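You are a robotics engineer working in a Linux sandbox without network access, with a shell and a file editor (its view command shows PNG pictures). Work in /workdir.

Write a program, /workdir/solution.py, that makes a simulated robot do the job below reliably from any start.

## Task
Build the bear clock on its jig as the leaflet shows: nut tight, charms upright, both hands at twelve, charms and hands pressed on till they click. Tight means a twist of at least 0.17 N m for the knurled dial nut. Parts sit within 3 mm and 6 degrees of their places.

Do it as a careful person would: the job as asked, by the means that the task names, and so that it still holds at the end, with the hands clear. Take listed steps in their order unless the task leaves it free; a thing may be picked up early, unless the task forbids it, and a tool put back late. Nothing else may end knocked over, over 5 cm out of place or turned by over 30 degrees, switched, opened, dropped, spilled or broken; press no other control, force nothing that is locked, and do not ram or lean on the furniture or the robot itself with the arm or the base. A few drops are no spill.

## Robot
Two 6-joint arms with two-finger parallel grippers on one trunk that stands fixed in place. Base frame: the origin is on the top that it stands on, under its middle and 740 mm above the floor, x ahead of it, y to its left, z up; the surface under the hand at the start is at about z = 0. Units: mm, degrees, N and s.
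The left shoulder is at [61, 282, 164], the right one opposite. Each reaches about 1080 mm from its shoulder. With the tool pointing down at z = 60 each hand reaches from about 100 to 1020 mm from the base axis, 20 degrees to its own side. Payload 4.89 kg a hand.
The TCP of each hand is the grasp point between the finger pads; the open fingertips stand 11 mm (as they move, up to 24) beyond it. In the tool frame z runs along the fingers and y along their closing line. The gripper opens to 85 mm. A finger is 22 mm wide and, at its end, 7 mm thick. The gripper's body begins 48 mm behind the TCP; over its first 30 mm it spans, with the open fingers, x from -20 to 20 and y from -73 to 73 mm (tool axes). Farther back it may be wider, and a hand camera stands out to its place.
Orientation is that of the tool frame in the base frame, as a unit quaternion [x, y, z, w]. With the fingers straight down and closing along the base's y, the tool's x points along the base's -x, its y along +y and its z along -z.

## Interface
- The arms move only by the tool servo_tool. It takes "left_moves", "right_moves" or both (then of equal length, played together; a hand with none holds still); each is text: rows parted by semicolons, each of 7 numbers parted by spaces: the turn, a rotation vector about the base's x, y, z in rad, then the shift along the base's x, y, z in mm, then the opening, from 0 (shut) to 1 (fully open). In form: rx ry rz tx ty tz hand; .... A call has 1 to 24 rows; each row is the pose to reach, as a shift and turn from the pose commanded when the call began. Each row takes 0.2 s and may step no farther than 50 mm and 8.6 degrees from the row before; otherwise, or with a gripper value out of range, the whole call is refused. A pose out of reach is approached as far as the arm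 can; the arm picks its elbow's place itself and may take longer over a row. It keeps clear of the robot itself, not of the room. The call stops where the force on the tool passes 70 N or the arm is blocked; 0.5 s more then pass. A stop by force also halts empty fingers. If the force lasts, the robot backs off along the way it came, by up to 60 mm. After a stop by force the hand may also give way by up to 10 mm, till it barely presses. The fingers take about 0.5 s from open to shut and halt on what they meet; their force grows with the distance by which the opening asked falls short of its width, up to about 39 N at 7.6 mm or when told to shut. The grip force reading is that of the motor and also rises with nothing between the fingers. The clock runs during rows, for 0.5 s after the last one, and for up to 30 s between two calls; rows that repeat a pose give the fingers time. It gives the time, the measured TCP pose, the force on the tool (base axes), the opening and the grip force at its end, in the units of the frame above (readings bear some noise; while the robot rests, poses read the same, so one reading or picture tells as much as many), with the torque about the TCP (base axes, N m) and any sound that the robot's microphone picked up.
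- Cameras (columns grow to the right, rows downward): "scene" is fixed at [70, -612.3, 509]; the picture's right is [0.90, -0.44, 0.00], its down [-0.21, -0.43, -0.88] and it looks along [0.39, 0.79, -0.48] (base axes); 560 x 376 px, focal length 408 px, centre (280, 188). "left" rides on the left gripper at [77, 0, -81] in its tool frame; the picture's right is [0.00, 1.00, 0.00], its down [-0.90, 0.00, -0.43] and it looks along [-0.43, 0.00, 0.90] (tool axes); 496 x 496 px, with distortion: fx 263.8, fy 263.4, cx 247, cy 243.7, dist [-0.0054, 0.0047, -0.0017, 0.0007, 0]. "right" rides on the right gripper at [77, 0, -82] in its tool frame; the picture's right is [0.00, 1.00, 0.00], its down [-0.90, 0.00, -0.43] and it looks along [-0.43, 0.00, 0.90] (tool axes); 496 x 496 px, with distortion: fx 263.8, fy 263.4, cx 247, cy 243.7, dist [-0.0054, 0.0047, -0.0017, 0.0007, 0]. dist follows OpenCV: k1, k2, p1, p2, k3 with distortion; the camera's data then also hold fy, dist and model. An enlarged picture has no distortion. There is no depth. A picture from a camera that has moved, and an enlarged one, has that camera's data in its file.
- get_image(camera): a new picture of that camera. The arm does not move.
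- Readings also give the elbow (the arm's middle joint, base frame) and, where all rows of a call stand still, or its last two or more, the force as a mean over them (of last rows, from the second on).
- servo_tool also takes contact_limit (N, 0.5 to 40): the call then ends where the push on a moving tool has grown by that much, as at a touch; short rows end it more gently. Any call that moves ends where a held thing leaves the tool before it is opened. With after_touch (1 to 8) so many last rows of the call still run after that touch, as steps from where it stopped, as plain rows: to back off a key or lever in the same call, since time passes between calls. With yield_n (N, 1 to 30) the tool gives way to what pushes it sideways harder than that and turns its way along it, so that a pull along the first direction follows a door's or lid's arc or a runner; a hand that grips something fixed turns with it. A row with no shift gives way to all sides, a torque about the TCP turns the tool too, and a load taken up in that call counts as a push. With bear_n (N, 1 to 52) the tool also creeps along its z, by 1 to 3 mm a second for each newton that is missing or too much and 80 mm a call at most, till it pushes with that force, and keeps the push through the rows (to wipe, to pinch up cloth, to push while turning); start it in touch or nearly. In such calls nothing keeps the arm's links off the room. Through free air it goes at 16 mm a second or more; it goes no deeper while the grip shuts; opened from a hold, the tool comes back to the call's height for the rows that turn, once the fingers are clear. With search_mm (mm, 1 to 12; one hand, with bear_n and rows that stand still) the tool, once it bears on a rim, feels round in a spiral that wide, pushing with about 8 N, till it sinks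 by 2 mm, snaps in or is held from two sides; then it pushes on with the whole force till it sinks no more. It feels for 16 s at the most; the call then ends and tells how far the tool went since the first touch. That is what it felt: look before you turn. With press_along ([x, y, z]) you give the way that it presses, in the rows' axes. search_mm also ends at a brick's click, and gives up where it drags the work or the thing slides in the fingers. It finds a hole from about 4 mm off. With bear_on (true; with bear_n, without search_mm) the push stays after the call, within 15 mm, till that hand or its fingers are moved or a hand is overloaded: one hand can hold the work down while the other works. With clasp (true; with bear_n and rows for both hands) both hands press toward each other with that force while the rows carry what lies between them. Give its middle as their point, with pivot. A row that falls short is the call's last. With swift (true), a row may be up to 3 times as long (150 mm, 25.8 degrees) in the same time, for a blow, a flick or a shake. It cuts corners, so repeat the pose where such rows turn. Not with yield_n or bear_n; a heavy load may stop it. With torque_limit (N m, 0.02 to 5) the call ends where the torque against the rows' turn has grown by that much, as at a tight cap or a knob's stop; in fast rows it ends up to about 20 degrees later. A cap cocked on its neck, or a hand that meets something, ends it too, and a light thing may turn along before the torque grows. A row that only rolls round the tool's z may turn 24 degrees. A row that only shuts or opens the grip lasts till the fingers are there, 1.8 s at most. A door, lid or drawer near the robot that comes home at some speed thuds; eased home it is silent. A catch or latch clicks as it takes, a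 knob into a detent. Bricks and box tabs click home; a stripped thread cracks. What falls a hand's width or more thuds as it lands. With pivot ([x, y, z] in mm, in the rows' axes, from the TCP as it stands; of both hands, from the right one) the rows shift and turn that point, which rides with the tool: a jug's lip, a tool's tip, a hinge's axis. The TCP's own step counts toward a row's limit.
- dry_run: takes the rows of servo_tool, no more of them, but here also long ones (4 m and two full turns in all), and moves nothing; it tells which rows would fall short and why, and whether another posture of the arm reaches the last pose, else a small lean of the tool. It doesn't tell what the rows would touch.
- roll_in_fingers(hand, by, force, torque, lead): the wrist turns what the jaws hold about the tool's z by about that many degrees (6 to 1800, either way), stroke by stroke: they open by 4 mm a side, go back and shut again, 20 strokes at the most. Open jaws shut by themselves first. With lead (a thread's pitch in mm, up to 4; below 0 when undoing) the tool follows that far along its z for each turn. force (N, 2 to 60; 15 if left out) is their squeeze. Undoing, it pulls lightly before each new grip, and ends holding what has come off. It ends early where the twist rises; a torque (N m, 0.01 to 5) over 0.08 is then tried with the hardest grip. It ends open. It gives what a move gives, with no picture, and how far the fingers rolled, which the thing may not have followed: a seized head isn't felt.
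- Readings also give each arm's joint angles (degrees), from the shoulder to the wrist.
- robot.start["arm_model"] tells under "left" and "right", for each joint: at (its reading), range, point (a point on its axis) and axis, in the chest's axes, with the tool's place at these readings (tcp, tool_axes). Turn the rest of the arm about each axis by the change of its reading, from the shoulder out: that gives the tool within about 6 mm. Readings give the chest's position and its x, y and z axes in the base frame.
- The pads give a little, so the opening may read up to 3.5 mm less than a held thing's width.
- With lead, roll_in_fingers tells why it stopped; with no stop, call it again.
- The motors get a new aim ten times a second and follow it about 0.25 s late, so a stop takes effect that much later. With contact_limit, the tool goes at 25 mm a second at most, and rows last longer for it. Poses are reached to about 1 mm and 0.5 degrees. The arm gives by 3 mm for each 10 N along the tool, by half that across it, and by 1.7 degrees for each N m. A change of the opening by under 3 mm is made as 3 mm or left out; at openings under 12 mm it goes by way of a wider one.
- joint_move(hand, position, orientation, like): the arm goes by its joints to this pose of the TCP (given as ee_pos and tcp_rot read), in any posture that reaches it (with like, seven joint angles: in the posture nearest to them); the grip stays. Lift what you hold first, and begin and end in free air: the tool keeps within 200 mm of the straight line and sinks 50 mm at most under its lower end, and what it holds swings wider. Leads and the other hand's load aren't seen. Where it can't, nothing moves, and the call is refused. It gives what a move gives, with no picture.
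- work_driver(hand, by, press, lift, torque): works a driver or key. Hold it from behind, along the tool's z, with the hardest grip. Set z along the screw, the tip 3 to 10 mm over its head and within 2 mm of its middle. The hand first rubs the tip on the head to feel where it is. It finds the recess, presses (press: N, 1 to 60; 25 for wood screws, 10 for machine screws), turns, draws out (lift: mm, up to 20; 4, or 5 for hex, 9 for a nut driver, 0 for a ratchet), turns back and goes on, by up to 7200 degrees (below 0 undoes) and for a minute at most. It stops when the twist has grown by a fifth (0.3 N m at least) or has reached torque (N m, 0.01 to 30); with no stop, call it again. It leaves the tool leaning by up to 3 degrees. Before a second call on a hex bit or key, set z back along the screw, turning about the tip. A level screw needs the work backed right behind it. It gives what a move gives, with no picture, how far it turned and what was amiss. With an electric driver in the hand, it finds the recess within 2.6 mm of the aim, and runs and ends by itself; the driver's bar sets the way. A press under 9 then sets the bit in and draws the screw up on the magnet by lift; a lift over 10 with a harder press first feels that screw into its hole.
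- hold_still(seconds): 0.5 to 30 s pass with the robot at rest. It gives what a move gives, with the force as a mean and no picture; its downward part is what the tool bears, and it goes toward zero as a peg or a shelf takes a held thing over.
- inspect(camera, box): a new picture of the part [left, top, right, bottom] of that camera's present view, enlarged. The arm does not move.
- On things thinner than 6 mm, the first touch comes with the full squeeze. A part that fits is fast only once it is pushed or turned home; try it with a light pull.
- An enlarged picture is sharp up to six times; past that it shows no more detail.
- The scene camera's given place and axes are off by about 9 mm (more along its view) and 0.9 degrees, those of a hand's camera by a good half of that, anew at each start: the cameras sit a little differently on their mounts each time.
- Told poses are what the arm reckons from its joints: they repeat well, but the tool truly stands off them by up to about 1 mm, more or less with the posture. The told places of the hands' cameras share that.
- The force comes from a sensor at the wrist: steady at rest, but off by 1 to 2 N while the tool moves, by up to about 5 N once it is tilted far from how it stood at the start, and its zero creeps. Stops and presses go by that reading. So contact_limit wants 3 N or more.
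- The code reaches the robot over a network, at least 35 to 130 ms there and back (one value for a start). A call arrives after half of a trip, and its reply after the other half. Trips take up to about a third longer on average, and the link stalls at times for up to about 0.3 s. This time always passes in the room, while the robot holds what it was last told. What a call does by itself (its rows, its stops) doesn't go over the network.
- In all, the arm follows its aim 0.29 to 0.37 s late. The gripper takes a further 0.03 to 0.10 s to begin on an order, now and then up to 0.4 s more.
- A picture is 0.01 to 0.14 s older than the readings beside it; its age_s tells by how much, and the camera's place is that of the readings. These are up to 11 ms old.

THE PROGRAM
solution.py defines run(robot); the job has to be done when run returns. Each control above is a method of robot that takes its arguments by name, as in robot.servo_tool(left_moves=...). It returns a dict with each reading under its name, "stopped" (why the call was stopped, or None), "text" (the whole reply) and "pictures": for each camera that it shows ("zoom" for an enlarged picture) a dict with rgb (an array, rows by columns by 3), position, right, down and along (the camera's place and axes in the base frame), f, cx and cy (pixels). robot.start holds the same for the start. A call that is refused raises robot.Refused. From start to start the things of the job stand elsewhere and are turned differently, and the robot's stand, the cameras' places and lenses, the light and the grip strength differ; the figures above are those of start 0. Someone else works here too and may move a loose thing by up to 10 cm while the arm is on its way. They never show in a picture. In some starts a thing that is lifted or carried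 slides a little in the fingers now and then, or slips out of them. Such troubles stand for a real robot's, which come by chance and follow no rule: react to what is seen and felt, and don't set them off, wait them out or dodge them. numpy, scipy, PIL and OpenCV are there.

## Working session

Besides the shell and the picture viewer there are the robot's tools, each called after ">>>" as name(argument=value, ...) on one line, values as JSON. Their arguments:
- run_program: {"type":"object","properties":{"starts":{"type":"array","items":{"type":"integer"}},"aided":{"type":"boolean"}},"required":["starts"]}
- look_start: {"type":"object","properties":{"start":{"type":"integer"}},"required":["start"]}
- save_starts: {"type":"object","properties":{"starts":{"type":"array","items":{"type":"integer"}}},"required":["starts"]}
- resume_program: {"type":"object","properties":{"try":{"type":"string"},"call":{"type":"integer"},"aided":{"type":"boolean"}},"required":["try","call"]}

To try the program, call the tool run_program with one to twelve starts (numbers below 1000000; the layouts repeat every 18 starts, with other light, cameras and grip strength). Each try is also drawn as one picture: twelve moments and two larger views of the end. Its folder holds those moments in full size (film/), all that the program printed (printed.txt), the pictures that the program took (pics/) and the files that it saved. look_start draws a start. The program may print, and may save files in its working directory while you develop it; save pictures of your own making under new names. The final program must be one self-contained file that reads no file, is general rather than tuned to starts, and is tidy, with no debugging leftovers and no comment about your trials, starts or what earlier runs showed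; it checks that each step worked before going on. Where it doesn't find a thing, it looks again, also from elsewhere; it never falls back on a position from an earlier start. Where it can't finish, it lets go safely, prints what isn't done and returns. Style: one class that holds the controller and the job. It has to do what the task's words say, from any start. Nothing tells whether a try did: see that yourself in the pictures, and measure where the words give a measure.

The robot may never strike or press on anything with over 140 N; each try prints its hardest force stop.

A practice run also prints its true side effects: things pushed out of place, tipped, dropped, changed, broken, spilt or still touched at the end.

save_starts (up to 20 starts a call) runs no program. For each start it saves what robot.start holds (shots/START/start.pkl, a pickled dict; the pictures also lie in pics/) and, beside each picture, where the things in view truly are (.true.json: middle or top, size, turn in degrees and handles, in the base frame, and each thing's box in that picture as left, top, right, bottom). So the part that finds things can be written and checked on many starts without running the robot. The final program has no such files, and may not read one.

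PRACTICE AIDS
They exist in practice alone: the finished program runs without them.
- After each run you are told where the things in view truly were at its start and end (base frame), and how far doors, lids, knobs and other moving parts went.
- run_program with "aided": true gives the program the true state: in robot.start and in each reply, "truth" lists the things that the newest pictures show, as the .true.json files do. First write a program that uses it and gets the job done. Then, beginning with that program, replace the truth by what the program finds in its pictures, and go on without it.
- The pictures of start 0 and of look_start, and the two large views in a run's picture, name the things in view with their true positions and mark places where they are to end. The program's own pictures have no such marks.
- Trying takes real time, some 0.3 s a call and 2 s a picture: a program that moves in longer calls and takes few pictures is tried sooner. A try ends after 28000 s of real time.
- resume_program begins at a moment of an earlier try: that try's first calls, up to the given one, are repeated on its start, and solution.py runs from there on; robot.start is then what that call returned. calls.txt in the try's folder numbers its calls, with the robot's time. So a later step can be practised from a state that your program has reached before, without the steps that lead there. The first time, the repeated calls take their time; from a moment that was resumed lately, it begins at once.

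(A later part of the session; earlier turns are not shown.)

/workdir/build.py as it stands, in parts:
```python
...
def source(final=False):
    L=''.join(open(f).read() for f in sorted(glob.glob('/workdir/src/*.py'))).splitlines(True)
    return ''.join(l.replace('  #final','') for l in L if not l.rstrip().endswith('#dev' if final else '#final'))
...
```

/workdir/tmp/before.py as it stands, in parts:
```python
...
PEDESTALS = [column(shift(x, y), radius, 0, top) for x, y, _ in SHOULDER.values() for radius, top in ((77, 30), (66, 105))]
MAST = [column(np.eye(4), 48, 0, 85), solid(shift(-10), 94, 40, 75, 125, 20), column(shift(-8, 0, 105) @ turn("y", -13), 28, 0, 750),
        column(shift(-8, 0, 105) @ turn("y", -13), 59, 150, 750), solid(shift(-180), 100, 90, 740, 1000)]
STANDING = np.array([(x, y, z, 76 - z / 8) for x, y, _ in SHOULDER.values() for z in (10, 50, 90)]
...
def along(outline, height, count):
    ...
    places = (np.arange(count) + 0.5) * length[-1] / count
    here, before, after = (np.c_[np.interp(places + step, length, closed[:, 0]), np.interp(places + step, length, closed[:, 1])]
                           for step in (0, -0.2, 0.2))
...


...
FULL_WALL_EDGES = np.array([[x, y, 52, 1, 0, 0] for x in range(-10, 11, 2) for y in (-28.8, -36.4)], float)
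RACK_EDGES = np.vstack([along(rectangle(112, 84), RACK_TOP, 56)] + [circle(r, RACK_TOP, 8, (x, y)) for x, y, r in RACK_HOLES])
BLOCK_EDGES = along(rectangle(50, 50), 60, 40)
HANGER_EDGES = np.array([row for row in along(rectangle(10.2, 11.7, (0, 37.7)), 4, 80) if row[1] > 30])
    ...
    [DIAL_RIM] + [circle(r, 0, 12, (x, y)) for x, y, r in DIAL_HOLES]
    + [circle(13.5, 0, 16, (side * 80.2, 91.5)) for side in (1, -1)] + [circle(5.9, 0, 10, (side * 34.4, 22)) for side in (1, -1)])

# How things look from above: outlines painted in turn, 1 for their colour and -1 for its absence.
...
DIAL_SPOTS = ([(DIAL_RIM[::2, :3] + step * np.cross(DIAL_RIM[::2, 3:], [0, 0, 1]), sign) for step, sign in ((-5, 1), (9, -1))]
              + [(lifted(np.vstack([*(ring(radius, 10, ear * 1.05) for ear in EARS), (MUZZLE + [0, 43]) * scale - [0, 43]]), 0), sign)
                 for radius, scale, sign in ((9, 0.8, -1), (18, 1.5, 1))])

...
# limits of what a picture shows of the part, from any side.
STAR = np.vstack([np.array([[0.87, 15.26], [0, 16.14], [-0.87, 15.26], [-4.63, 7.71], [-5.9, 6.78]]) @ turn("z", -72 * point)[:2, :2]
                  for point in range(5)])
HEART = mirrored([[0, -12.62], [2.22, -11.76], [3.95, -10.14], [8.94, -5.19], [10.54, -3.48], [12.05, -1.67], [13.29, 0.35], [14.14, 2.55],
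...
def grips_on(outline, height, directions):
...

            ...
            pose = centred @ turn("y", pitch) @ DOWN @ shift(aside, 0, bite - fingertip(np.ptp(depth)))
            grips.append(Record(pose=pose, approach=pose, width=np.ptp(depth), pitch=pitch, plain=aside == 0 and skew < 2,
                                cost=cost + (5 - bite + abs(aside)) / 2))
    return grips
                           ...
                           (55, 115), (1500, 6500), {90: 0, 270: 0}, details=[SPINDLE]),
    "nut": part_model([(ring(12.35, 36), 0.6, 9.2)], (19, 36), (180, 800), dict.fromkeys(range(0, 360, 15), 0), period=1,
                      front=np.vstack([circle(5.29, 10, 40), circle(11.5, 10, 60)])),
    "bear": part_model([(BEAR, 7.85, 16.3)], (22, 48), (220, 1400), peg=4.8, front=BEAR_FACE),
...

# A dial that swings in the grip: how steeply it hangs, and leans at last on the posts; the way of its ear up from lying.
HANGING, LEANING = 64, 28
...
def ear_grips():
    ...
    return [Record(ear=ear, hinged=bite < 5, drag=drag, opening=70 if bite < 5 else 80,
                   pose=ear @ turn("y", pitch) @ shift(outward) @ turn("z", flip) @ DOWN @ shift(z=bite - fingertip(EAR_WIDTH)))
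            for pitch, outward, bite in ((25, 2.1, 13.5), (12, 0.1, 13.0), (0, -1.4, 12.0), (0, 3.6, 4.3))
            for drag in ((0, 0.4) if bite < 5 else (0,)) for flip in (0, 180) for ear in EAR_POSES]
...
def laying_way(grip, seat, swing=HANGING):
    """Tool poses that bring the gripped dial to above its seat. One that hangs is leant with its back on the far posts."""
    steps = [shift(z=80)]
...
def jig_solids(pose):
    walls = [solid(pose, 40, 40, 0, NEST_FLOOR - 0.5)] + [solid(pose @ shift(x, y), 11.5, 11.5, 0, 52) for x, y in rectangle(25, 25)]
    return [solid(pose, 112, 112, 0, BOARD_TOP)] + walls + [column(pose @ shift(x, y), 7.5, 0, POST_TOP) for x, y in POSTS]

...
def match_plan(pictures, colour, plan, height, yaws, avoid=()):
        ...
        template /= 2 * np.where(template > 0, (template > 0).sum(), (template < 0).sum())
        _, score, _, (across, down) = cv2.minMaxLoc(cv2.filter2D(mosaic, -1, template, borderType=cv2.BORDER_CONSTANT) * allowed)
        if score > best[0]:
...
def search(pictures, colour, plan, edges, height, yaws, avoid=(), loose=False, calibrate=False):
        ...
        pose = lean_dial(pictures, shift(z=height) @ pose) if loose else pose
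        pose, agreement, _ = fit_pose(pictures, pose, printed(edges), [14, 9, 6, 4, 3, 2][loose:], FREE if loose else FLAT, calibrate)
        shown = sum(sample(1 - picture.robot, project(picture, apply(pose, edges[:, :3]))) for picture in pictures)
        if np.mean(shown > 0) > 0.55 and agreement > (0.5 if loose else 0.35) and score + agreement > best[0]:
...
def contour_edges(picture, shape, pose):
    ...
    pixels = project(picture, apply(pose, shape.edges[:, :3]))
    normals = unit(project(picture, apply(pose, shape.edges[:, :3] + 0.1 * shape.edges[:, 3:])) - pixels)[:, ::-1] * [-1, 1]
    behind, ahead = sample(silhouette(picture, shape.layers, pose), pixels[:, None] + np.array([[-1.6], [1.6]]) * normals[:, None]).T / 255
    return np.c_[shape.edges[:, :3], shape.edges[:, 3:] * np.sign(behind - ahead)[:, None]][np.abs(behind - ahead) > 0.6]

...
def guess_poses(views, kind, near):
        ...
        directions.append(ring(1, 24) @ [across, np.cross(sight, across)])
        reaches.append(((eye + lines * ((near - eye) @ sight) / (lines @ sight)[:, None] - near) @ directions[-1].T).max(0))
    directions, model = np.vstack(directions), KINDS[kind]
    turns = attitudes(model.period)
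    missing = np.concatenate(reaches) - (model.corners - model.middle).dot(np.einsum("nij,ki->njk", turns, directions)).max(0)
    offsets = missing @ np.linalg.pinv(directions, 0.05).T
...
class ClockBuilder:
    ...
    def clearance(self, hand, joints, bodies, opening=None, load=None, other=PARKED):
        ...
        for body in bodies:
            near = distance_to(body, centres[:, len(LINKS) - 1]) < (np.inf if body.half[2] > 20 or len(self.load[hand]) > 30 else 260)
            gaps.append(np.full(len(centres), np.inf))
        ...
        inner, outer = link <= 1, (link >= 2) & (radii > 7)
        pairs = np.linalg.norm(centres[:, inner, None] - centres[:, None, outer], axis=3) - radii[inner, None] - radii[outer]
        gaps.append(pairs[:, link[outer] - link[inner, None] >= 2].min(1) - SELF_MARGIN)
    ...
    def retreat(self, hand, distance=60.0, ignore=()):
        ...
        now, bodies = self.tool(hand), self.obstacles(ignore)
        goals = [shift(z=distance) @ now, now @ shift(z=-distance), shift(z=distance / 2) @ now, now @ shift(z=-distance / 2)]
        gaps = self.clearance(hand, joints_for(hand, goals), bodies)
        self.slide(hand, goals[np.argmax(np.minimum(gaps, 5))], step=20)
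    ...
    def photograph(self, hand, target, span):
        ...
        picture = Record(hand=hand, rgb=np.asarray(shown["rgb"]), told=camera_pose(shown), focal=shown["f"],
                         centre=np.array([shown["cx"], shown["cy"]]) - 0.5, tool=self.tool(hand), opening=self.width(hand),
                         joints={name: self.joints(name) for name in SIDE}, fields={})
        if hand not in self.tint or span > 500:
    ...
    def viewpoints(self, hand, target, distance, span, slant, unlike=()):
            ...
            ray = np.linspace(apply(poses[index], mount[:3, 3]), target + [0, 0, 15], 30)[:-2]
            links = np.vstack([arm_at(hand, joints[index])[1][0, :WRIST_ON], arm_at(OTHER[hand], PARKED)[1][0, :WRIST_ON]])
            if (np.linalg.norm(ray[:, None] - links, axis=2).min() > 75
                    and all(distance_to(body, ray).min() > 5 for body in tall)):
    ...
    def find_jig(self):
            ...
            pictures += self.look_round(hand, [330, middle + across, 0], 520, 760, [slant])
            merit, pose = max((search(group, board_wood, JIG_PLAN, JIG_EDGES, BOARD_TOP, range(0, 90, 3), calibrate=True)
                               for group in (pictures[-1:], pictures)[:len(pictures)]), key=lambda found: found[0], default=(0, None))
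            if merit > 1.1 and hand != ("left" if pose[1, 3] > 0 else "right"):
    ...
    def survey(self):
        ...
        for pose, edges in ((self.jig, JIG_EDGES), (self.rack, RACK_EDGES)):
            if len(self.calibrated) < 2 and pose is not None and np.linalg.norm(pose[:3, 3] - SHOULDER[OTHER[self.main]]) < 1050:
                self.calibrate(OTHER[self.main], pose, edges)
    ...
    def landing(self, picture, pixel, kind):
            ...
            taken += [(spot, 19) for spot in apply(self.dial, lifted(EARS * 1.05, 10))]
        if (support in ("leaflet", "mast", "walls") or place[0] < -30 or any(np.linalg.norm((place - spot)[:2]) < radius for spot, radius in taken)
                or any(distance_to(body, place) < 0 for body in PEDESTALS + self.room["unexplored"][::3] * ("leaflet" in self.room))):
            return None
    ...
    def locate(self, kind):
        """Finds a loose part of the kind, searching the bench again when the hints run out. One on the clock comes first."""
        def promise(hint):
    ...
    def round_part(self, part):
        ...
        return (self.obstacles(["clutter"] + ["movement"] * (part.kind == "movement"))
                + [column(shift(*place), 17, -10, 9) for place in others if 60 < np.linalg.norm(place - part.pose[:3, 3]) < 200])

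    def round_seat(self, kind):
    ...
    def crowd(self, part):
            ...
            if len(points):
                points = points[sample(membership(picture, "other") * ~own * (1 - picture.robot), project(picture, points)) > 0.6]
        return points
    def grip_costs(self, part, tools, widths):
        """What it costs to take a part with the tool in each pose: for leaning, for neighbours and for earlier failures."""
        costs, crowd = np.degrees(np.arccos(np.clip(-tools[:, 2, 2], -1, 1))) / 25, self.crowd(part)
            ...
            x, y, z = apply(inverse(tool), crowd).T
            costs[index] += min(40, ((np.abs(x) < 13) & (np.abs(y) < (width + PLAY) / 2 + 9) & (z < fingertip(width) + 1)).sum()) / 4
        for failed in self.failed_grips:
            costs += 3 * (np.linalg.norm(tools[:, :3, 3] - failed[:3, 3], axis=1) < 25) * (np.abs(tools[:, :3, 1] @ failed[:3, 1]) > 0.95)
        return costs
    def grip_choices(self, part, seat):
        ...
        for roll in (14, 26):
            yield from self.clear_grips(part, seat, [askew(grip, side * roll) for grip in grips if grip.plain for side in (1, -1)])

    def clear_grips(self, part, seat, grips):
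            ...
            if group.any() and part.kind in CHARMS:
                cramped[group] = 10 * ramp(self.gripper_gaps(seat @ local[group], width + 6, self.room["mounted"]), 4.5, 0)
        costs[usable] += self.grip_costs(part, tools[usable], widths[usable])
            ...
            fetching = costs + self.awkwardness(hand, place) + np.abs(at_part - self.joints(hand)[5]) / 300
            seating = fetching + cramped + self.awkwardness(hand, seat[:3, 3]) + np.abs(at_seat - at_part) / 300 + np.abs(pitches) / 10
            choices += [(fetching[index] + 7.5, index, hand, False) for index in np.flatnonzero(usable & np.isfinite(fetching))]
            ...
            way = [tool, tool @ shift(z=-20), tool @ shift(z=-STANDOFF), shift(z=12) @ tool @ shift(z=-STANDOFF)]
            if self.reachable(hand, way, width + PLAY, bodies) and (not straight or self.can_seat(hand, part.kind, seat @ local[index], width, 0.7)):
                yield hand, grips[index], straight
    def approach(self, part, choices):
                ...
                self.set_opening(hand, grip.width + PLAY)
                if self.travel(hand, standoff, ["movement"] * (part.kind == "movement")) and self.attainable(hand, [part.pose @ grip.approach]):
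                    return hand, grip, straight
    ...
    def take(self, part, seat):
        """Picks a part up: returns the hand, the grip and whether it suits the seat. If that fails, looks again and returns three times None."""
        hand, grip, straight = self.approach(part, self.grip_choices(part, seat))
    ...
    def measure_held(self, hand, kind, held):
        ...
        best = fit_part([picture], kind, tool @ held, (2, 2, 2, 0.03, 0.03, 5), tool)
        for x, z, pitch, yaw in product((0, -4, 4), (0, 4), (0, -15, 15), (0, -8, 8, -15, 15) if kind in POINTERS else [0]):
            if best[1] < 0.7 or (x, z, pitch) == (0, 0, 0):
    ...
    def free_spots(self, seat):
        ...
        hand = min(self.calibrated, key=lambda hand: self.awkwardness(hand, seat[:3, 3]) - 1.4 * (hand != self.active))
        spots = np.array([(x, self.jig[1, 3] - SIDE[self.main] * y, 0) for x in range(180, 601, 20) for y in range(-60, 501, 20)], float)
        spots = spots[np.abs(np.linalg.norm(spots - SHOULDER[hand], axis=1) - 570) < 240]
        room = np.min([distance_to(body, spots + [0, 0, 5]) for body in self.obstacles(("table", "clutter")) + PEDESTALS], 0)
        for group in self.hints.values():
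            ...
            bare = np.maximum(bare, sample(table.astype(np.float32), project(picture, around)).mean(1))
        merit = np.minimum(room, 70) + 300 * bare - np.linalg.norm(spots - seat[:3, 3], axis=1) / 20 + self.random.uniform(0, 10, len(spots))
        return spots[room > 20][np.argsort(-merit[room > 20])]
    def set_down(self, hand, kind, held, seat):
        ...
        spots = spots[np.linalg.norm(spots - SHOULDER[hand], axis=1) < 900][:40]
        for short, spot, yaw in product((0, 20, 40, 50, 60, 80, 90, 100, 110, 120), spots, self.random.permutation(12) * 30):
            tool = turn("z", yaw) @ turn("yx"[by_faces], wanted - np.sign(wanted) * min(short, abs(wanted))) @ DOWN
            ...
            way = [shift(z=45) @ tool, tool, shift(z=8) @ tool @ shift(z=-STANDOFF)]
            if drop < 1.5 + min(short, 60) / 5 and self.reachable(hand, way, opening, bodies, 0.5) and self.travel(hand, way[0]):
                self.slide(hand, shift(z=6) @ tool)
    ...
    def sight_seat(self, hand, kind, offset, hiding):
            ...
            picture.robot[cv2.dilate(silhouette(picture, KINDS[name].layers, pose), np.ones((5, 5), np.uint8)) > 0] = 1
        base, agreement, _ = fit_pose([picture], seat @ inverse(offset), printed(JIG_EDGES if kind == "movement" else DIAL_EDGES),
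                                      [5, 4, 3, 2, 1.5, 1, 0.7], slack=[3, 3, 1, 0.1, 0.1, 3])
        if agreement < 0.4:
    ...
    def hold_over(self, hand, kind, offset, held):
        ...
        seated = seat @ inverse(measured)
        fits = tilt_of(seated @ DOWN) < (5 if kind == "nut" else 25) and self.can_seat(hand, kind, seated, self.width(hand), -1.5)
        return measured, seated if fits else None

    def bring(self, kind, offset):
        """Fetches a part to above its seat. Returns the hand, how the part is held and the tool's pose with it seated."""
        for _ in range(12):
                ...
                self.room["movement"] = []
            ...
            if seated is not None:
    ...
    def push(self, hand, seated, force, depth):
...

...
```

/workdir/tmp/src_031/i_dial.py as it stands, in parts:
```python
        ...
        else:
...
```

```bash
cd /workdir; cat > tmp/fix.py <<'EOF'
import glob,re,sys
F={f:open(f).read() for f in glob.glob('/workdir/src/*.py')}
def R(old,new):
    "whitespace-insensitive replacement, starting at the first word of a line or anywhere"
    pat=re.compile(r'\s+'.join(map(re.escape,old.split())))
    hits=[(f,m) for f,s in F.items() for m in pat.finditer(s)]
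    if len(hits)!=1: print('MISS',len(hits),old[:70]); return
    f,m=hits[0]; F[f]=F[f][:m.start()]+new+F[f][m.end():]
R('''MAST = [column(np.eye(4), 48, 0, 85), solid(shift(-10), 94, 40, 75, 125, 20), column(shift(-8, 0, 105) @ turn("y", -13), 28, 0, 750),''',
'''MAST = [column(np.eye(4), 48, 0, 85), solid(shift(-10), 94, 40, 75, 125, 20),
        column(shift(-8, 0, 105) @ turn("y", -13), 28, 0, 750),''')
R('''RACK_EDGES = np.vstack([along(rectangle(112, 84), RACK_TOP, 56)] + [circle(r, RACK_TOP, 8, (x, y)) for x, y, r in RACK_HOLES])''',
'''RACK_EDGES = np.vstack([along(rectangle(112, 84), RACK_TOP, 56)]
                       + [circle(r, RACK_TOP, 8, (x, y)) for x, y, r in RACK_HOLES])''')
R('''+ [circle(13.5, 0, 16, (side * 80.2, 91.5)) for side in (1, -1)] + [circle(5.9, 0, 10, (side * 34.4, 22)) for side in (1, -1)])''',
'''+ [circle(13.5, 0, 16, (side * 80.2, 91.5)) for side in (1, -1)]
    + [circle(5.9, 0, 10, (side * 34.4, 22)) for side in (1, -1)])''')
R('''walls = [solid(pose, 40, 40, 0, NEST_FLOOR - 0.5)] + [solid(pose @ shift(x, y), 11.5, 11.5, 0, 52) for x, y in rectangle(25, 25)]
 return [solid(pose, 112, 112, 0, BOARD_TOP)] + walls + [column(pose @ shift(x, y), 7.5, 0, POST_TOP) for x, y in POSTS]''',
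'''return ([solid(pose, 112, 112, 0, BOARD_TOP), solid(pose, 40, 40, 0, NEST_FLOOR - 0.5)]
            + [solid(pose @ shift(x, y), 11.5, 11.5, 0, 52) for x, y in rectangle(25, 25)]
            + [column(pose @ shift(x, y), 7.5, 0, POST_TOP) for x, y in POSTS])''')
R('''[14, 9, 6, 4, 3, 2][loose:], FREE if loose else FLAT, calibrate)''','''[14, 9, 6, 4, 3, 2][loose:],
                                      FREE if loose else FLAT, calibrate)''')
R('''normals = unit(project(picture, apply(pose, shape.edges[:, :3] + 0.1 * shape.edges[:, 3:])) - pixels)[:, ::-1] * [-1, 1]''',
'''tangents = unit(project(picture, apply(pose, shape.edges[:, :3] + 0.1 * shape.edges[:, 3:])) - pixels)
    normals = tangents[:, ::-1] * [-1, 1]''')
R('''return np.c_[shape.edges[:, :3], shape.edges[:, 3:] * np.sign(behind - ahead)[:, None]][np.abs(behind - ahead) > 0.6]''',
'''contrast = behind - ahead
    return np.c_[shape.edges[:, :3], shape.edges[:, 3:] * np.sign(contrast)[:, None]][np.abs(contrast) > 0.6]''')
R('''near = distance_to(body, centres[:, len(LINKS) - 1]) < (np.inf if body.half[2] > 20 or len(self.load[hand]) > 30 else 260)''',
'''within = np.inf if body.half[2] > 20 or len(self.load[hand]) > 30 else 260
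            near = distance_to(body, centres[:, len(LINKS) - 1]) < within''')
R('''pairs = np.linalg.norm(centres[:, inner, None] - centres[:, None, outer], axis=3) - radii[inner, None] - radii[outer]''',
'''pairs = (np.linalg.norm(centres[:, inner, None] - centres[:, None, outer], axis=3)
                 - radii[inner, None] - radii[outer])''')
R('''goals = [shift(z=distance) @ now, now @ shift(z=-distance), shift(z=distance / 2) @ now, now @ shift(z=-distance / 2)]''',
'''goals = [shift(z=distance) @ now, now @ shift(z=-distance),
                 shift(z=distance / 2) @ now, now @ shift(z=-distance / 2)]''')
R('''tool=self.tool(hand), opening=self.width(hand), joints={name: self.joints(name) for name in SIDE}, fields={})''',
'''tool=self.tool(hand),
                         opening=self.width(hand), joints={name: self.joints(name) for name in SIDE}, fields={})''')
R('''merit, pose = max((search(group, board_wood, JIG_PLAN, JIG_EDGES, BOARD_TOP, range(0, 90, 3), calibrate=True)
 for group in (pictures[-1:], pictures)[:len(pictures)]), key=lambda found: found[0], default=(0, None))''',
'''found = [search(group, board_wood, JIG_PLAN, JIG_EDGES, BOARD_TOP, range(0, 90, 3), calibrate=True)
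                     for group in (pictures[-1:], pictures)[:len(pictures)]]
            merit, pose = max(found, key=lambda one: one[0], default=(0, None))''')
R('''if (support in ("leaflet", "mast", "walls") or place[0] < -30 or any(np.linalg.norm((place - spot)[:2]) < radius for spot, radius in taken)
 or any(distance_to(body, place) < 0 for body in PEDESTALS + self.room["unexplored"][::3] * ("leaflet" in self.room))):''',
'''off_bench = PEDESTALS + self.room["unexplored"][::3] * ("leaflet" in self.room)
        if (support in ("leaflet", "mast", "walls") or place[0] < -30
                or any(np.linalg.norm((place - spot)[:2]) < radius for spot, radius in taken)
                or any(distance_to(body, place) < 0 for body in off_bench)):''')
R('''yield from self.clear_grips(part, seat, [askew(grip, side * roll) for grip in grips if grip.plain for side in (1, -1)])''',
'''rolled = [askew(grip, side * roll) for grip in grips if grip.plain for side in (1, -1)]
            yield from self.clear_grips(part, seat, rolled)''')
R('''cramped[group] = 10 * ramp(self.gripper_gaps(seat @ local[group], width + 6, self.room["mounted"]), 4.5, 0)''',
'''gaps = self.gripper_gaps(seat @ local[group], width + 6, self.room["mounted"])
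                cramped[group] = 10 * ramp(gaps, 4.5, 0)''')
R('''for x, z, pitch, yaw in product((0, -4, 4), (0, 4), (0, -15, 15), (0, -8, 8, -15, 15) if kind in POINTERS else [0]):''',
'''yaws = (0, -8, 8, -15, 15) if kind in POINTERS else [0]
        for x, z, pitch, yaw in product((0, -4, 4), (0, 4), (0, -15, 15), yaws):''')
R('''spots = np.array([(x, self.jig[1, 3] - SIDE[self.main] * y, 0) for x in range(180, 601, 20) for y in range(-60, 501, 20)], float)''',
'''spots = np.array([(x, self.jig[1, 3] - SIDE[self.main] * y, 0)
                          for x in range(180, 601, 20) for y in range(-60, 501, 20)], float)''')
R('''merit = np.minimum(room, 70) + 300 * bare - np.linalg.norm(spots - seat[:3, 3], axis=1) / 20 + self.random.uniform(0, 10, len(spots))''',
'''merit = (np.minimum(room, 70) + 300 * bare - np.linalg.norm(spots - seat[:3, 3], axis=1) / 20
                 + self.random.uniform(0, 10, len(spots)))''')
R('''for short, spot, yaw in product((0, 20, 40, 50, 60, 80, 90, 100, 110, 120), spots, self.random.permutation(12) * 30):''',
'''yaws = self.random.permutation(12) * 30
        for short, spot, yaw in product((0, 20, 40, 50, 60, 80, 90, 100, 110, 120), spots, yaws):''')
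R('''if drop < 1.5 + min(short, 60) / 5 and self.reachable(hand, way, opening, bodies, 0.5) and self.travel(hand, way[0]):''',
'''if (drop < 1.5 + min(short, 60) / 5 and self.reachable(hand, way, opening, bodies, 0.5)
                    and self.travel(hand, way[0])):''')
R('''base, agreement, _ = fit_pose([picture], seat @ inverse(offset), printed(JIG_EDGES if kind == "movement" else DIAL_EDGES),
 [5, 4, 3, 2, 1.5, 1, 0.7], slack=[3, 3, 1, 0.1, 0.1, 3])''',
'''edges = printed(JIG_EDGES if kind == "movement" else DIAL_EDGES)
        base, agreement, _ = fit_pose([picture], seat @ inverse(offset), edges, [5, 4, 3, 2, 1.5, 1, 0.7],
                                      slack=[3, 3, 1, 0.1, 0.1, 3])''')
R('''fits = tilt_of(seated @ DOWN) < (5 if kind == "nut" else 25) and self.can_seat(hand, kind, seated, self.width(hand), -1.5)
 return measured, seated if fits else None''',
'''upright = tilt_of(seated @ DOWN) < (5 if kind == "nut" else 25)
        return measured, seated if upright and self.can_seat(hand, kind, seated, self.width(hand), -1.5) else None''')
R('''held, seated = self.hold_over(hand, kind, offset, inverse(grip.pose)) if straight else (inverse(grip.pose), None)''',
'''held = inverse(grip.pose)
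            held, seated = self.hold_over(hand, kind, offset, held) if straight else (held, None)''')
R('''touching = planar(*apply(seat, [0, 0, KINDS[kind].layers[0][2] + 0.5 + fingertip(0)]), yaw_of(above @ DOWN)) @ DOWN''',
'''height = KINDS[kind].layers[0][2] + 0.5 + fingertip(0)
        touching = planar(*apply(seat, [0, 0, height]), yaw_of(above @ DOWN)) @ DOWN''')
R('''seats, hands = [seat @ turn("z", yaw) for yaw in (0, 90, -90, 180)], sorted(self.calibrated, key=lambda hand: hand != self.main)''',
'''seats = [seat @ turn("z", yaw) for yaw in (0, 90, -90, 180)]
        hands = sorted(self.calibrated, key=lambda hand: hand != self.main)''')
R('''up, down, hanging = self.lifting_way(grip, tool), laying_way(grip, goal), apply(swung(grip, HANGING), DIAL_POINTS)''',
'''up, down = self.lifting_way(grip, tool), laying_way(grip, goal)
            hanging = apply(swung(grip, HANGING), DIAL_POINTS)''')
R('''if not self.holding(hand) or apart(self.tool(hand), tool_at(heights[0]))[0] > (45 if heights[0] == top else 12):''',
'''astray = apart(self.tool(hand), tool_at(heights[0]))[0] > (45 if heights[0] == top else 12)
            if astray or not self.holding(hand):''')
R('''here, before, after = (np.c_[np.interp(places + step, length, closed[:, 0]), np.interp(places + step, length, closed[:, 1])]''',
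'''here, before, after = (np.column_stack([np.interp(places + step, length, values) for values in closed.T])''')
R('''+ [(lifted(np.vstack([*(ring(radius, 10, ear * 1.05) for ear in EARS), (MUZZLE + [0, 43]) * scale - [0, 43]]), 0), sign)''',
'''+ [(lifted(np.vstack([*(ring(radius, 10, ear * 1.05) for ear in EARS),
                                    (MUZZLE + [0, 43]) * scale - [0, 43]]), 0), sign)''')
R('''[-5.9, 6.78]]) @ turn("z", -72 * point)[:2, :2] for point in range(5)])''','''[-5.9, 6.78]])
                  @ turn("z", -72 * point)[:2, :2] for point in range(5)])''')
import textwrap
for f,s in F.items():
    for name in('HEART','BEAR'):
        m=re.search(r'^%s = mirrored\(\[(.*?\])\]\)( [-+] \[0, [\d.]+\])\n'%name,s,re.S|re.M)
        if m:
            items=re.findall(r'\[[^\]]*\]',m.group(1)); head='%s = mirrored(['%name
            text=', '.join(i.replace(' ','~') for i in items)+'])'+m.group(2).replace(' ','~')
            s=F[f]=s[:m.start()]+textwrap.fill(text,120,initial_indent=head,subsequent_indent=' '*len(head),break_on_hyphens=False).replace('~',' ')+'\n'+s[m.end():]
R('''pitch=pitch, plain=aside == 0 and skew < 2, cost=cost + (5 - bite + abs(aside)) / 2))''','''pitch=pitch,
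                                plain=aside == 0 and skew < 2, cost=cost + (5 - bite + abs(aside)) / 2))''')
R('''dict.fromkeys(range(0, 360, 15), 0), period=1, front=''','''dict.fromkeys(range(0, 360, 15), 0),
                      period=1, front=''')
R('''# A dial that swings in the grip: how steeply it hangs, and leans at last on the posts; the way of its ear up from lying.''',
'''# A dial that swings in the grip: how steeply it hangs, and at last leans on the posts; its ear's way up from lying.''')
R('''@ turn("z", flip) @ DOWN @ shift(z=bite - fingertip(EAR_WIDTH)))''','''@ turn("z", flip) @ DOWN
                   @ shift(z=bite - fingertip(EAR_WIDTH)))''')
R('''"""Tool poses that bring the gripped dial to above its seat. One that hangs is leant with its back on the far posts."""''',
'''"""Tool poses that bring the gripped dial to above its seat. One that hangs is leant on the far posts."""''')
R('''_, score, _, (across, down) = cv2.minMaxLoc(cv2.filter2D(mosaic, -1, template, borderType=cv2.BORDER_CONSTANT) * allowed)''',
'''scores = cv2.filter2D(mosaic, -1, template, borderType=cv2.BORDER_CONSTANT) * allowed
        _, score, _, (across, down) = cv2.minMaxLoc(scores)''')
R('''reaches.append(((eye + lines * ((near - eye) @ sight) / (lines @ sight)[:, None] - near) @ directions[-1].T).max(0))''',
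'''offsets = eye + lines * ((near - eye) @ sight) / (lines @ sight)[:, None] - near
        reaches.append((offsets @ directions[-1].T).max(0))''')
R('''missing = np.concatenate(reaches) - (model.corners - model.middle).dot(np.einsum("nij,ki->njk", turns, directions)).max(0)''',
'''extents = (model.corners - model.middle).dot(np.einsum("nij,ki->njk", turns, directions)).max(0)
    missing = np.concatenate(reaches) - extents''')
R('''[1][0, :WRIST_ON], arm_at(OTHER[hand], PARKED)[1][0, :WRIST_ON]])''','''[1][0, :WRIST_ON],
                               arm_at(OTHER[hand], PARKED)[1][0, :WRIST_ON]])''')
R('''if len(self.calibrated) < 2 and pose is not None and np.linalg.norm(pose[:3, 3] - SHOULDER[OTHER[self.main]]) < 1050:''',
'''if (len(self.calibrated) < 2 and pose is not None
                    and np.linalg.norm(pose[:3, 3] - SHOULDER[OTHER[self.main]]) < 1050):''')
R('''"""Finds a loose part of the kind, searching the bench again when the hints run out. One on the clock comes first."""''',
'''"""Finds a loose part of the kind, first any on the clock. Searches the bench again when the hints run out."""''')
R('''+ [column(shift(*place), 17, -10, 9) for place in others if 60''','''+ [column(shift(*place), 17, -10, 9) for place in others
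                   if 60''')
R('''points = points[sample(membership(picture, "other") * ~own * (1 - picture.robot), project(picture, points)) > 0.6]''',
'''other = membership(picture, "other") * ~own * (1 - picture.robot)
                points = points[sample(other, project(picture, points)) > 0.6]''')
R('''"""What it costs to take a part with the tool in each pose: for leaning, for neighbours and for earlier failures."""''',
'''"""What it costs to take a part with the tool in each pose: for leaning, neighbours and failed grips."""''')
R('''costs[index] += min(40, ((np.abs(x) < 13) & (np.abs(y) < (width + PLAY) / 2 + 9) & (z < fingertip(width) + 1)).sum()) / 4''',
'''in_the_way = (np.abs(x) < 13) & (np.abs(y) < (width + PLAY) / 2 + 9) & (z < fingertip(width) + 1)
            costs[index] += min(40, in_the_way.sum()) / 4''')
R('''costs += 3 * (np.linalg.norm(tools[:, :3, 3] - failed[:3, 3], axis=1) < 25) * (np.abs(tools[:, :3, 1] @ failed[:3, 1]) > 0.95)''',
'''near = np.linalg.norm(tools[:, :3, 3] - failed[:3, 3], axis=1) < 25
            costs += 3 * near * (np.abs(tools[:, :3, 1] @ failed[:3, 1]) > 0.95)''')
R('''seating = fetching + cramped + self.awkwardness(hand, seat[:3, 3]) + np.abs(at_seat - at_part) / 300 + np.abs(pitches) / 10''',
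'''seating = (fetching + cramped + self.awkwardness(hand, seat[:3, 3]) + np.abs(at_seat - at_part) / 300
                       + np.abs(pitches) / 10)''')
R('''if self.reachable(hand, way, width + PLAY, bodies) and (not straight or self.can_seat(hand, part.kind, seat @ local[index], width, 0.7)):''',
'''if (self.reachable(hand, way, width + PLAY, bodies)
                    and (not straight or self.can_seat(hand, part.kind, seat @ local[index], width, 0.7))):''')
R('''if self.travel(hand, standoff, ["movement"] * (part.kind == "movement")) and self.attainable(hand, [part.pose @ grip.approach]):''',
'''if (self.travel(hand, standoff, ["movement"] * (part.kind == "movement"))
                        and self.attainable(hand, [part.pose @ grip.approach])):''')
R('''"""Picks a part up: returns the hand, the grip and whether it suits the seat. If that fails, looks again and returns three times None."""''',
'''"""Picks a part up. Returns the hand, the grip and whether it suits the seat.

        If that fails, it looks again and returns three times None.
        """''')
R('''room = np.min([distance_to(body, spots + [0, 0, 5]) for body in self.obstacles(("table", "clutter")) + PEDESTALS], 0)''',
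'''bodies = self.obstacles(("table", "clutter")) + PEDESTALS
        room = np.min([distance_to(body, spots + [0, 0, 5]) for body in bodies], 0)''')
R('''"""Fetches a part to above its seat. Returns the hand, how the part is held and the tool's pose with it seated."""''',
'''"""Fetches a part to above its seat. Returns the hand, how it is held and the tool's pose with it seated."""''')
R('''"""Pushes down, at most by a depth past a pose, till the force is felt. Returns by how much the tool is short."""''',
'''"""Pushes down, at most by a depth past a pose, till the force is felt. Returns how far the tool is short."""''')
R('''"""Lowers the held part into its seat; with feel, it feels round for the way in. Returns by how much it is short.''',
'''"""Lowers the held part into its seat; with feel, it feels round for the way in. Returns how far it is short.''')
R('''"""Brings a part into its seat and lets go. Returns the hand and how it held the part, None if it did not go in."""''',
'''"""Seats a part and lets go. Returns the hand and how it held the part, None if that did not go in."""''')
R('''"""From above a seat: its pose and that of the part in it, None if none is seen. A charm that leans counts as proud."""''',
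'''"""From above a seat: its pose and that of the part in it, or None. A charm that leans counts as proud."""''')
R('''if best[0] is None and kind in CHARMS and membership(picture, kind)[silhouette(picture, model.layers, seat) > 0].mean() > 0.4:''',
'''if (best[0] is None and kind in CHARMS
                and membership(picture, kind)[silhouette(picture, model.layers, seat) > 0].mean() > 0.4):''')
R('''"""From the stand-off, checks that the dial is still there and lifts it. Returns the way it took, if it is held."""''',
'''"""From the stand-off, checks that the dial is still there and lifts it. Returns its way up, if it is held."""''')
R('''@ held, printed(DIAL_EDGES), [6, 4, 3, 2, 1, 0.7]) for droop''','''@ held, printed(DIAL_EDGES),
                         [6, 4, 3, 2, 1, 0.7]) for droop''')
R('''if self.travel(hand, self.dial @ grip.pose @ shift(z=-STANDOFF)) and self.attainable(hand, [self.dial @ grip.pose]):''',
'''tool = self.dial @ grip.pose
                if self.travel(hand, tool @ shift(z=-STANDOFF)) and self.attainable(hand, [tool]):''')
R('''"""While a click is owing, as after a finger has popped a neighbour, goes over the charms again, the nearest first."""''',
'''"""While a click is owing, as when a finger has popped a neighbour, goes over the charms, the nearest first."""''')
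for f,s in F.items(): open(f,'w').write(s)
EOF
python3 tmp/fix.py; python3 build.py final; awk 'length>120' solution.py; python3 - <<'E'
import ast,difflib
def norm(f):
    t=ast.parse(open(f).read())
    for n in ast.walk(t):
        if isinstance(n,(ast.FunctionDef,ast.ClassDef)) and ast.get_docstring(n): n.body=n.body[1:]
    return ast.unparse(t).split('\n')
for l in difflib.unified_diff(norm('tmp/before.py'),norm('solution.py'),n=0,lineterm=''):
    if l[0]=='+': print(l[:1],l[1:].strip()[:110])
E
```

```text
2148 lines
+ ++
+ here, before, after = (np.column_stack([np.interp(places + step, length, values) for values in closed.T]) for 
+ return [solid(pose, 112, 112, 0, BOARD_TOP), solid(pose, 40, 40, 0, NEST_FLOOR - 0.5)] + [solid(pose @ shift(x
+ scores = cv2.filter2D(mosaic, -1, template, borderType=cv2.BORDER_CONSTANT) * allowed
+ _, score, _, (across, down) = cv2.minMaxLoc(scores)
+ tangents = unit(project(picture, apply(pose, shape.edges[:, :3] + 0.1 * shape.edges[:, 3:])) - pixels)
+ normals = tangents[:, ::-1] * [-1, 1]
+ contrast = behind - ahead
+ return np.c_[shape.edges[:, :3], shape.edges[:, 3:] * np.sign(contrast)[:, None]][np.abs(contrast) > 0.6]
+ offsets = eye + lines * ((near - eye) @ sight) / (lines @ sight)[:, None] - near
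+ reaches.append((offsets @ directions[-1].T).max(0))
+ extents = (model.corners - model.middle).dot(np.einsum('nij,ki->njk', turns, directions)).max(0)
+ missing = np.concatenate(reaches) - extents
+ within = np.inf if body.half[2] > 20 or len(self.load[hand]) > 30 else 260
+ near = distance_to(body, centres[:, len(LINKS) - 1]) < within
+ found = [search(group, board_wood, JIG_PLAN, JIG_EDGES, BOARD_TOP, range(0, 90, 3), calibrate=True) for group 
+ merit, pose = max(found, key=lambda one: one[0], default=(0, None))
+ off_bench = PEDESTALS + self.room['unexplored'][::3] * ('leaflet' in self.room)
+ if support in ('leaflet', 'mast', 'walls') or place[0] < -30 or any((np.linalg.norm((place - spot)[:2]) < radi
+ other = membership(picture, 'other') * ~own * (1 - picture.robot)
+ points = points[sample(other, project(picture, points)) > 0.6]
+ in_the_way = (np.abs(x) < 13) & (np.abs(y) < (width + PLAY) / 2 + 9) & (z < fingertip(width) + 1)
+ costs[index] += min(40, in_the_way.sum()) / 4
+ near = np.linalg.norm(tools[:, :3, 3] - failed[:3, 3], axis=1) < 25
+ costs += 3 * near * (np.abs(tools[:, :3, 1] @ failed[:3, 1]) > 0.95)
+ rolled = [askew(grip, side * roll) for grip in grips if grip.plain for side in (1, -1)]
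+ yield from self.clear_grips(part, seat, rolled)
+ gaps = self.gripper_gaps(seat @ local[group], width + 6, self.room['mounted'])
+ cramped[group] = 10 * ramp(gaps, 4.5, 0)
+ yaws = (0, -8, 8, -15, 15) if kind in POINTERS else [0]
+ for x, z, pitch, yaw in product((0, -4, 4), (0, 4), (0, -15, 15), yaws):
+ bodies = self.obstacles(('table', 'clutter')) + PEDESTALS
+ room = np.min([distance_to(body, spots + [0, 0, 5]) for body in bodies], 0)
+ yaws = self.random.permutation(12) * 30
+ for short, spot, yaw in product((0, 20, 40, 50, 60, 80, 90, 100, 110, 120), spots, yaws):
+ edges = printed(JIG_EDGES if kind == 'movement' else DIAL_EDGES)
+ base, agreement, _ = fit_pose([picture], seat @ inverse(offset), edges, [5, 4, 3, 2, 1.5, 1, 0.7], slack=[3, 3
+ upright = tilt_of(seated @ DOWN) < (5 if kind == 'nut' else 25)
+ return (measured, seated if upright and self.can_seat(hand, kind, seated, self.width(hand), -1.5) else None)
+ held = inverse(grip.pose)
+ held, seated = self.hold_over(hand, kind, offset, held) if straight else (held, None)
+ height = KINDS[kind].layers[0][2] + 0.5 + fingertip(0)
+ touching = planar(*apply(seat, [0, 0, height]), yaw_of(above @ DOWN)) @ DOWN
+ seats = [seat @ turn('z', yaw) for yaw in (0, 90, -90, 180)]
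+ hands = sorted(self.calibrated, key=lambda hand: hand != self.main)
+ up, down = (self.lifting_way(grip, tool), laying_way(grip, goal))
+ hanging = apply(swung(grip, HANGING), DIAL_POINTS)
+ astray = apart(self.tool(hand), tool_at(heights[0]))[0] > (45 if heights[0] == top else 12)
+ if astray or not self.holding(hand):
+ tool = self.dial @ grip.pose
+ if self.travel(hand, tool @ shift(z=-STANDOFF)) and self.attainable(hand, [tool]):
```

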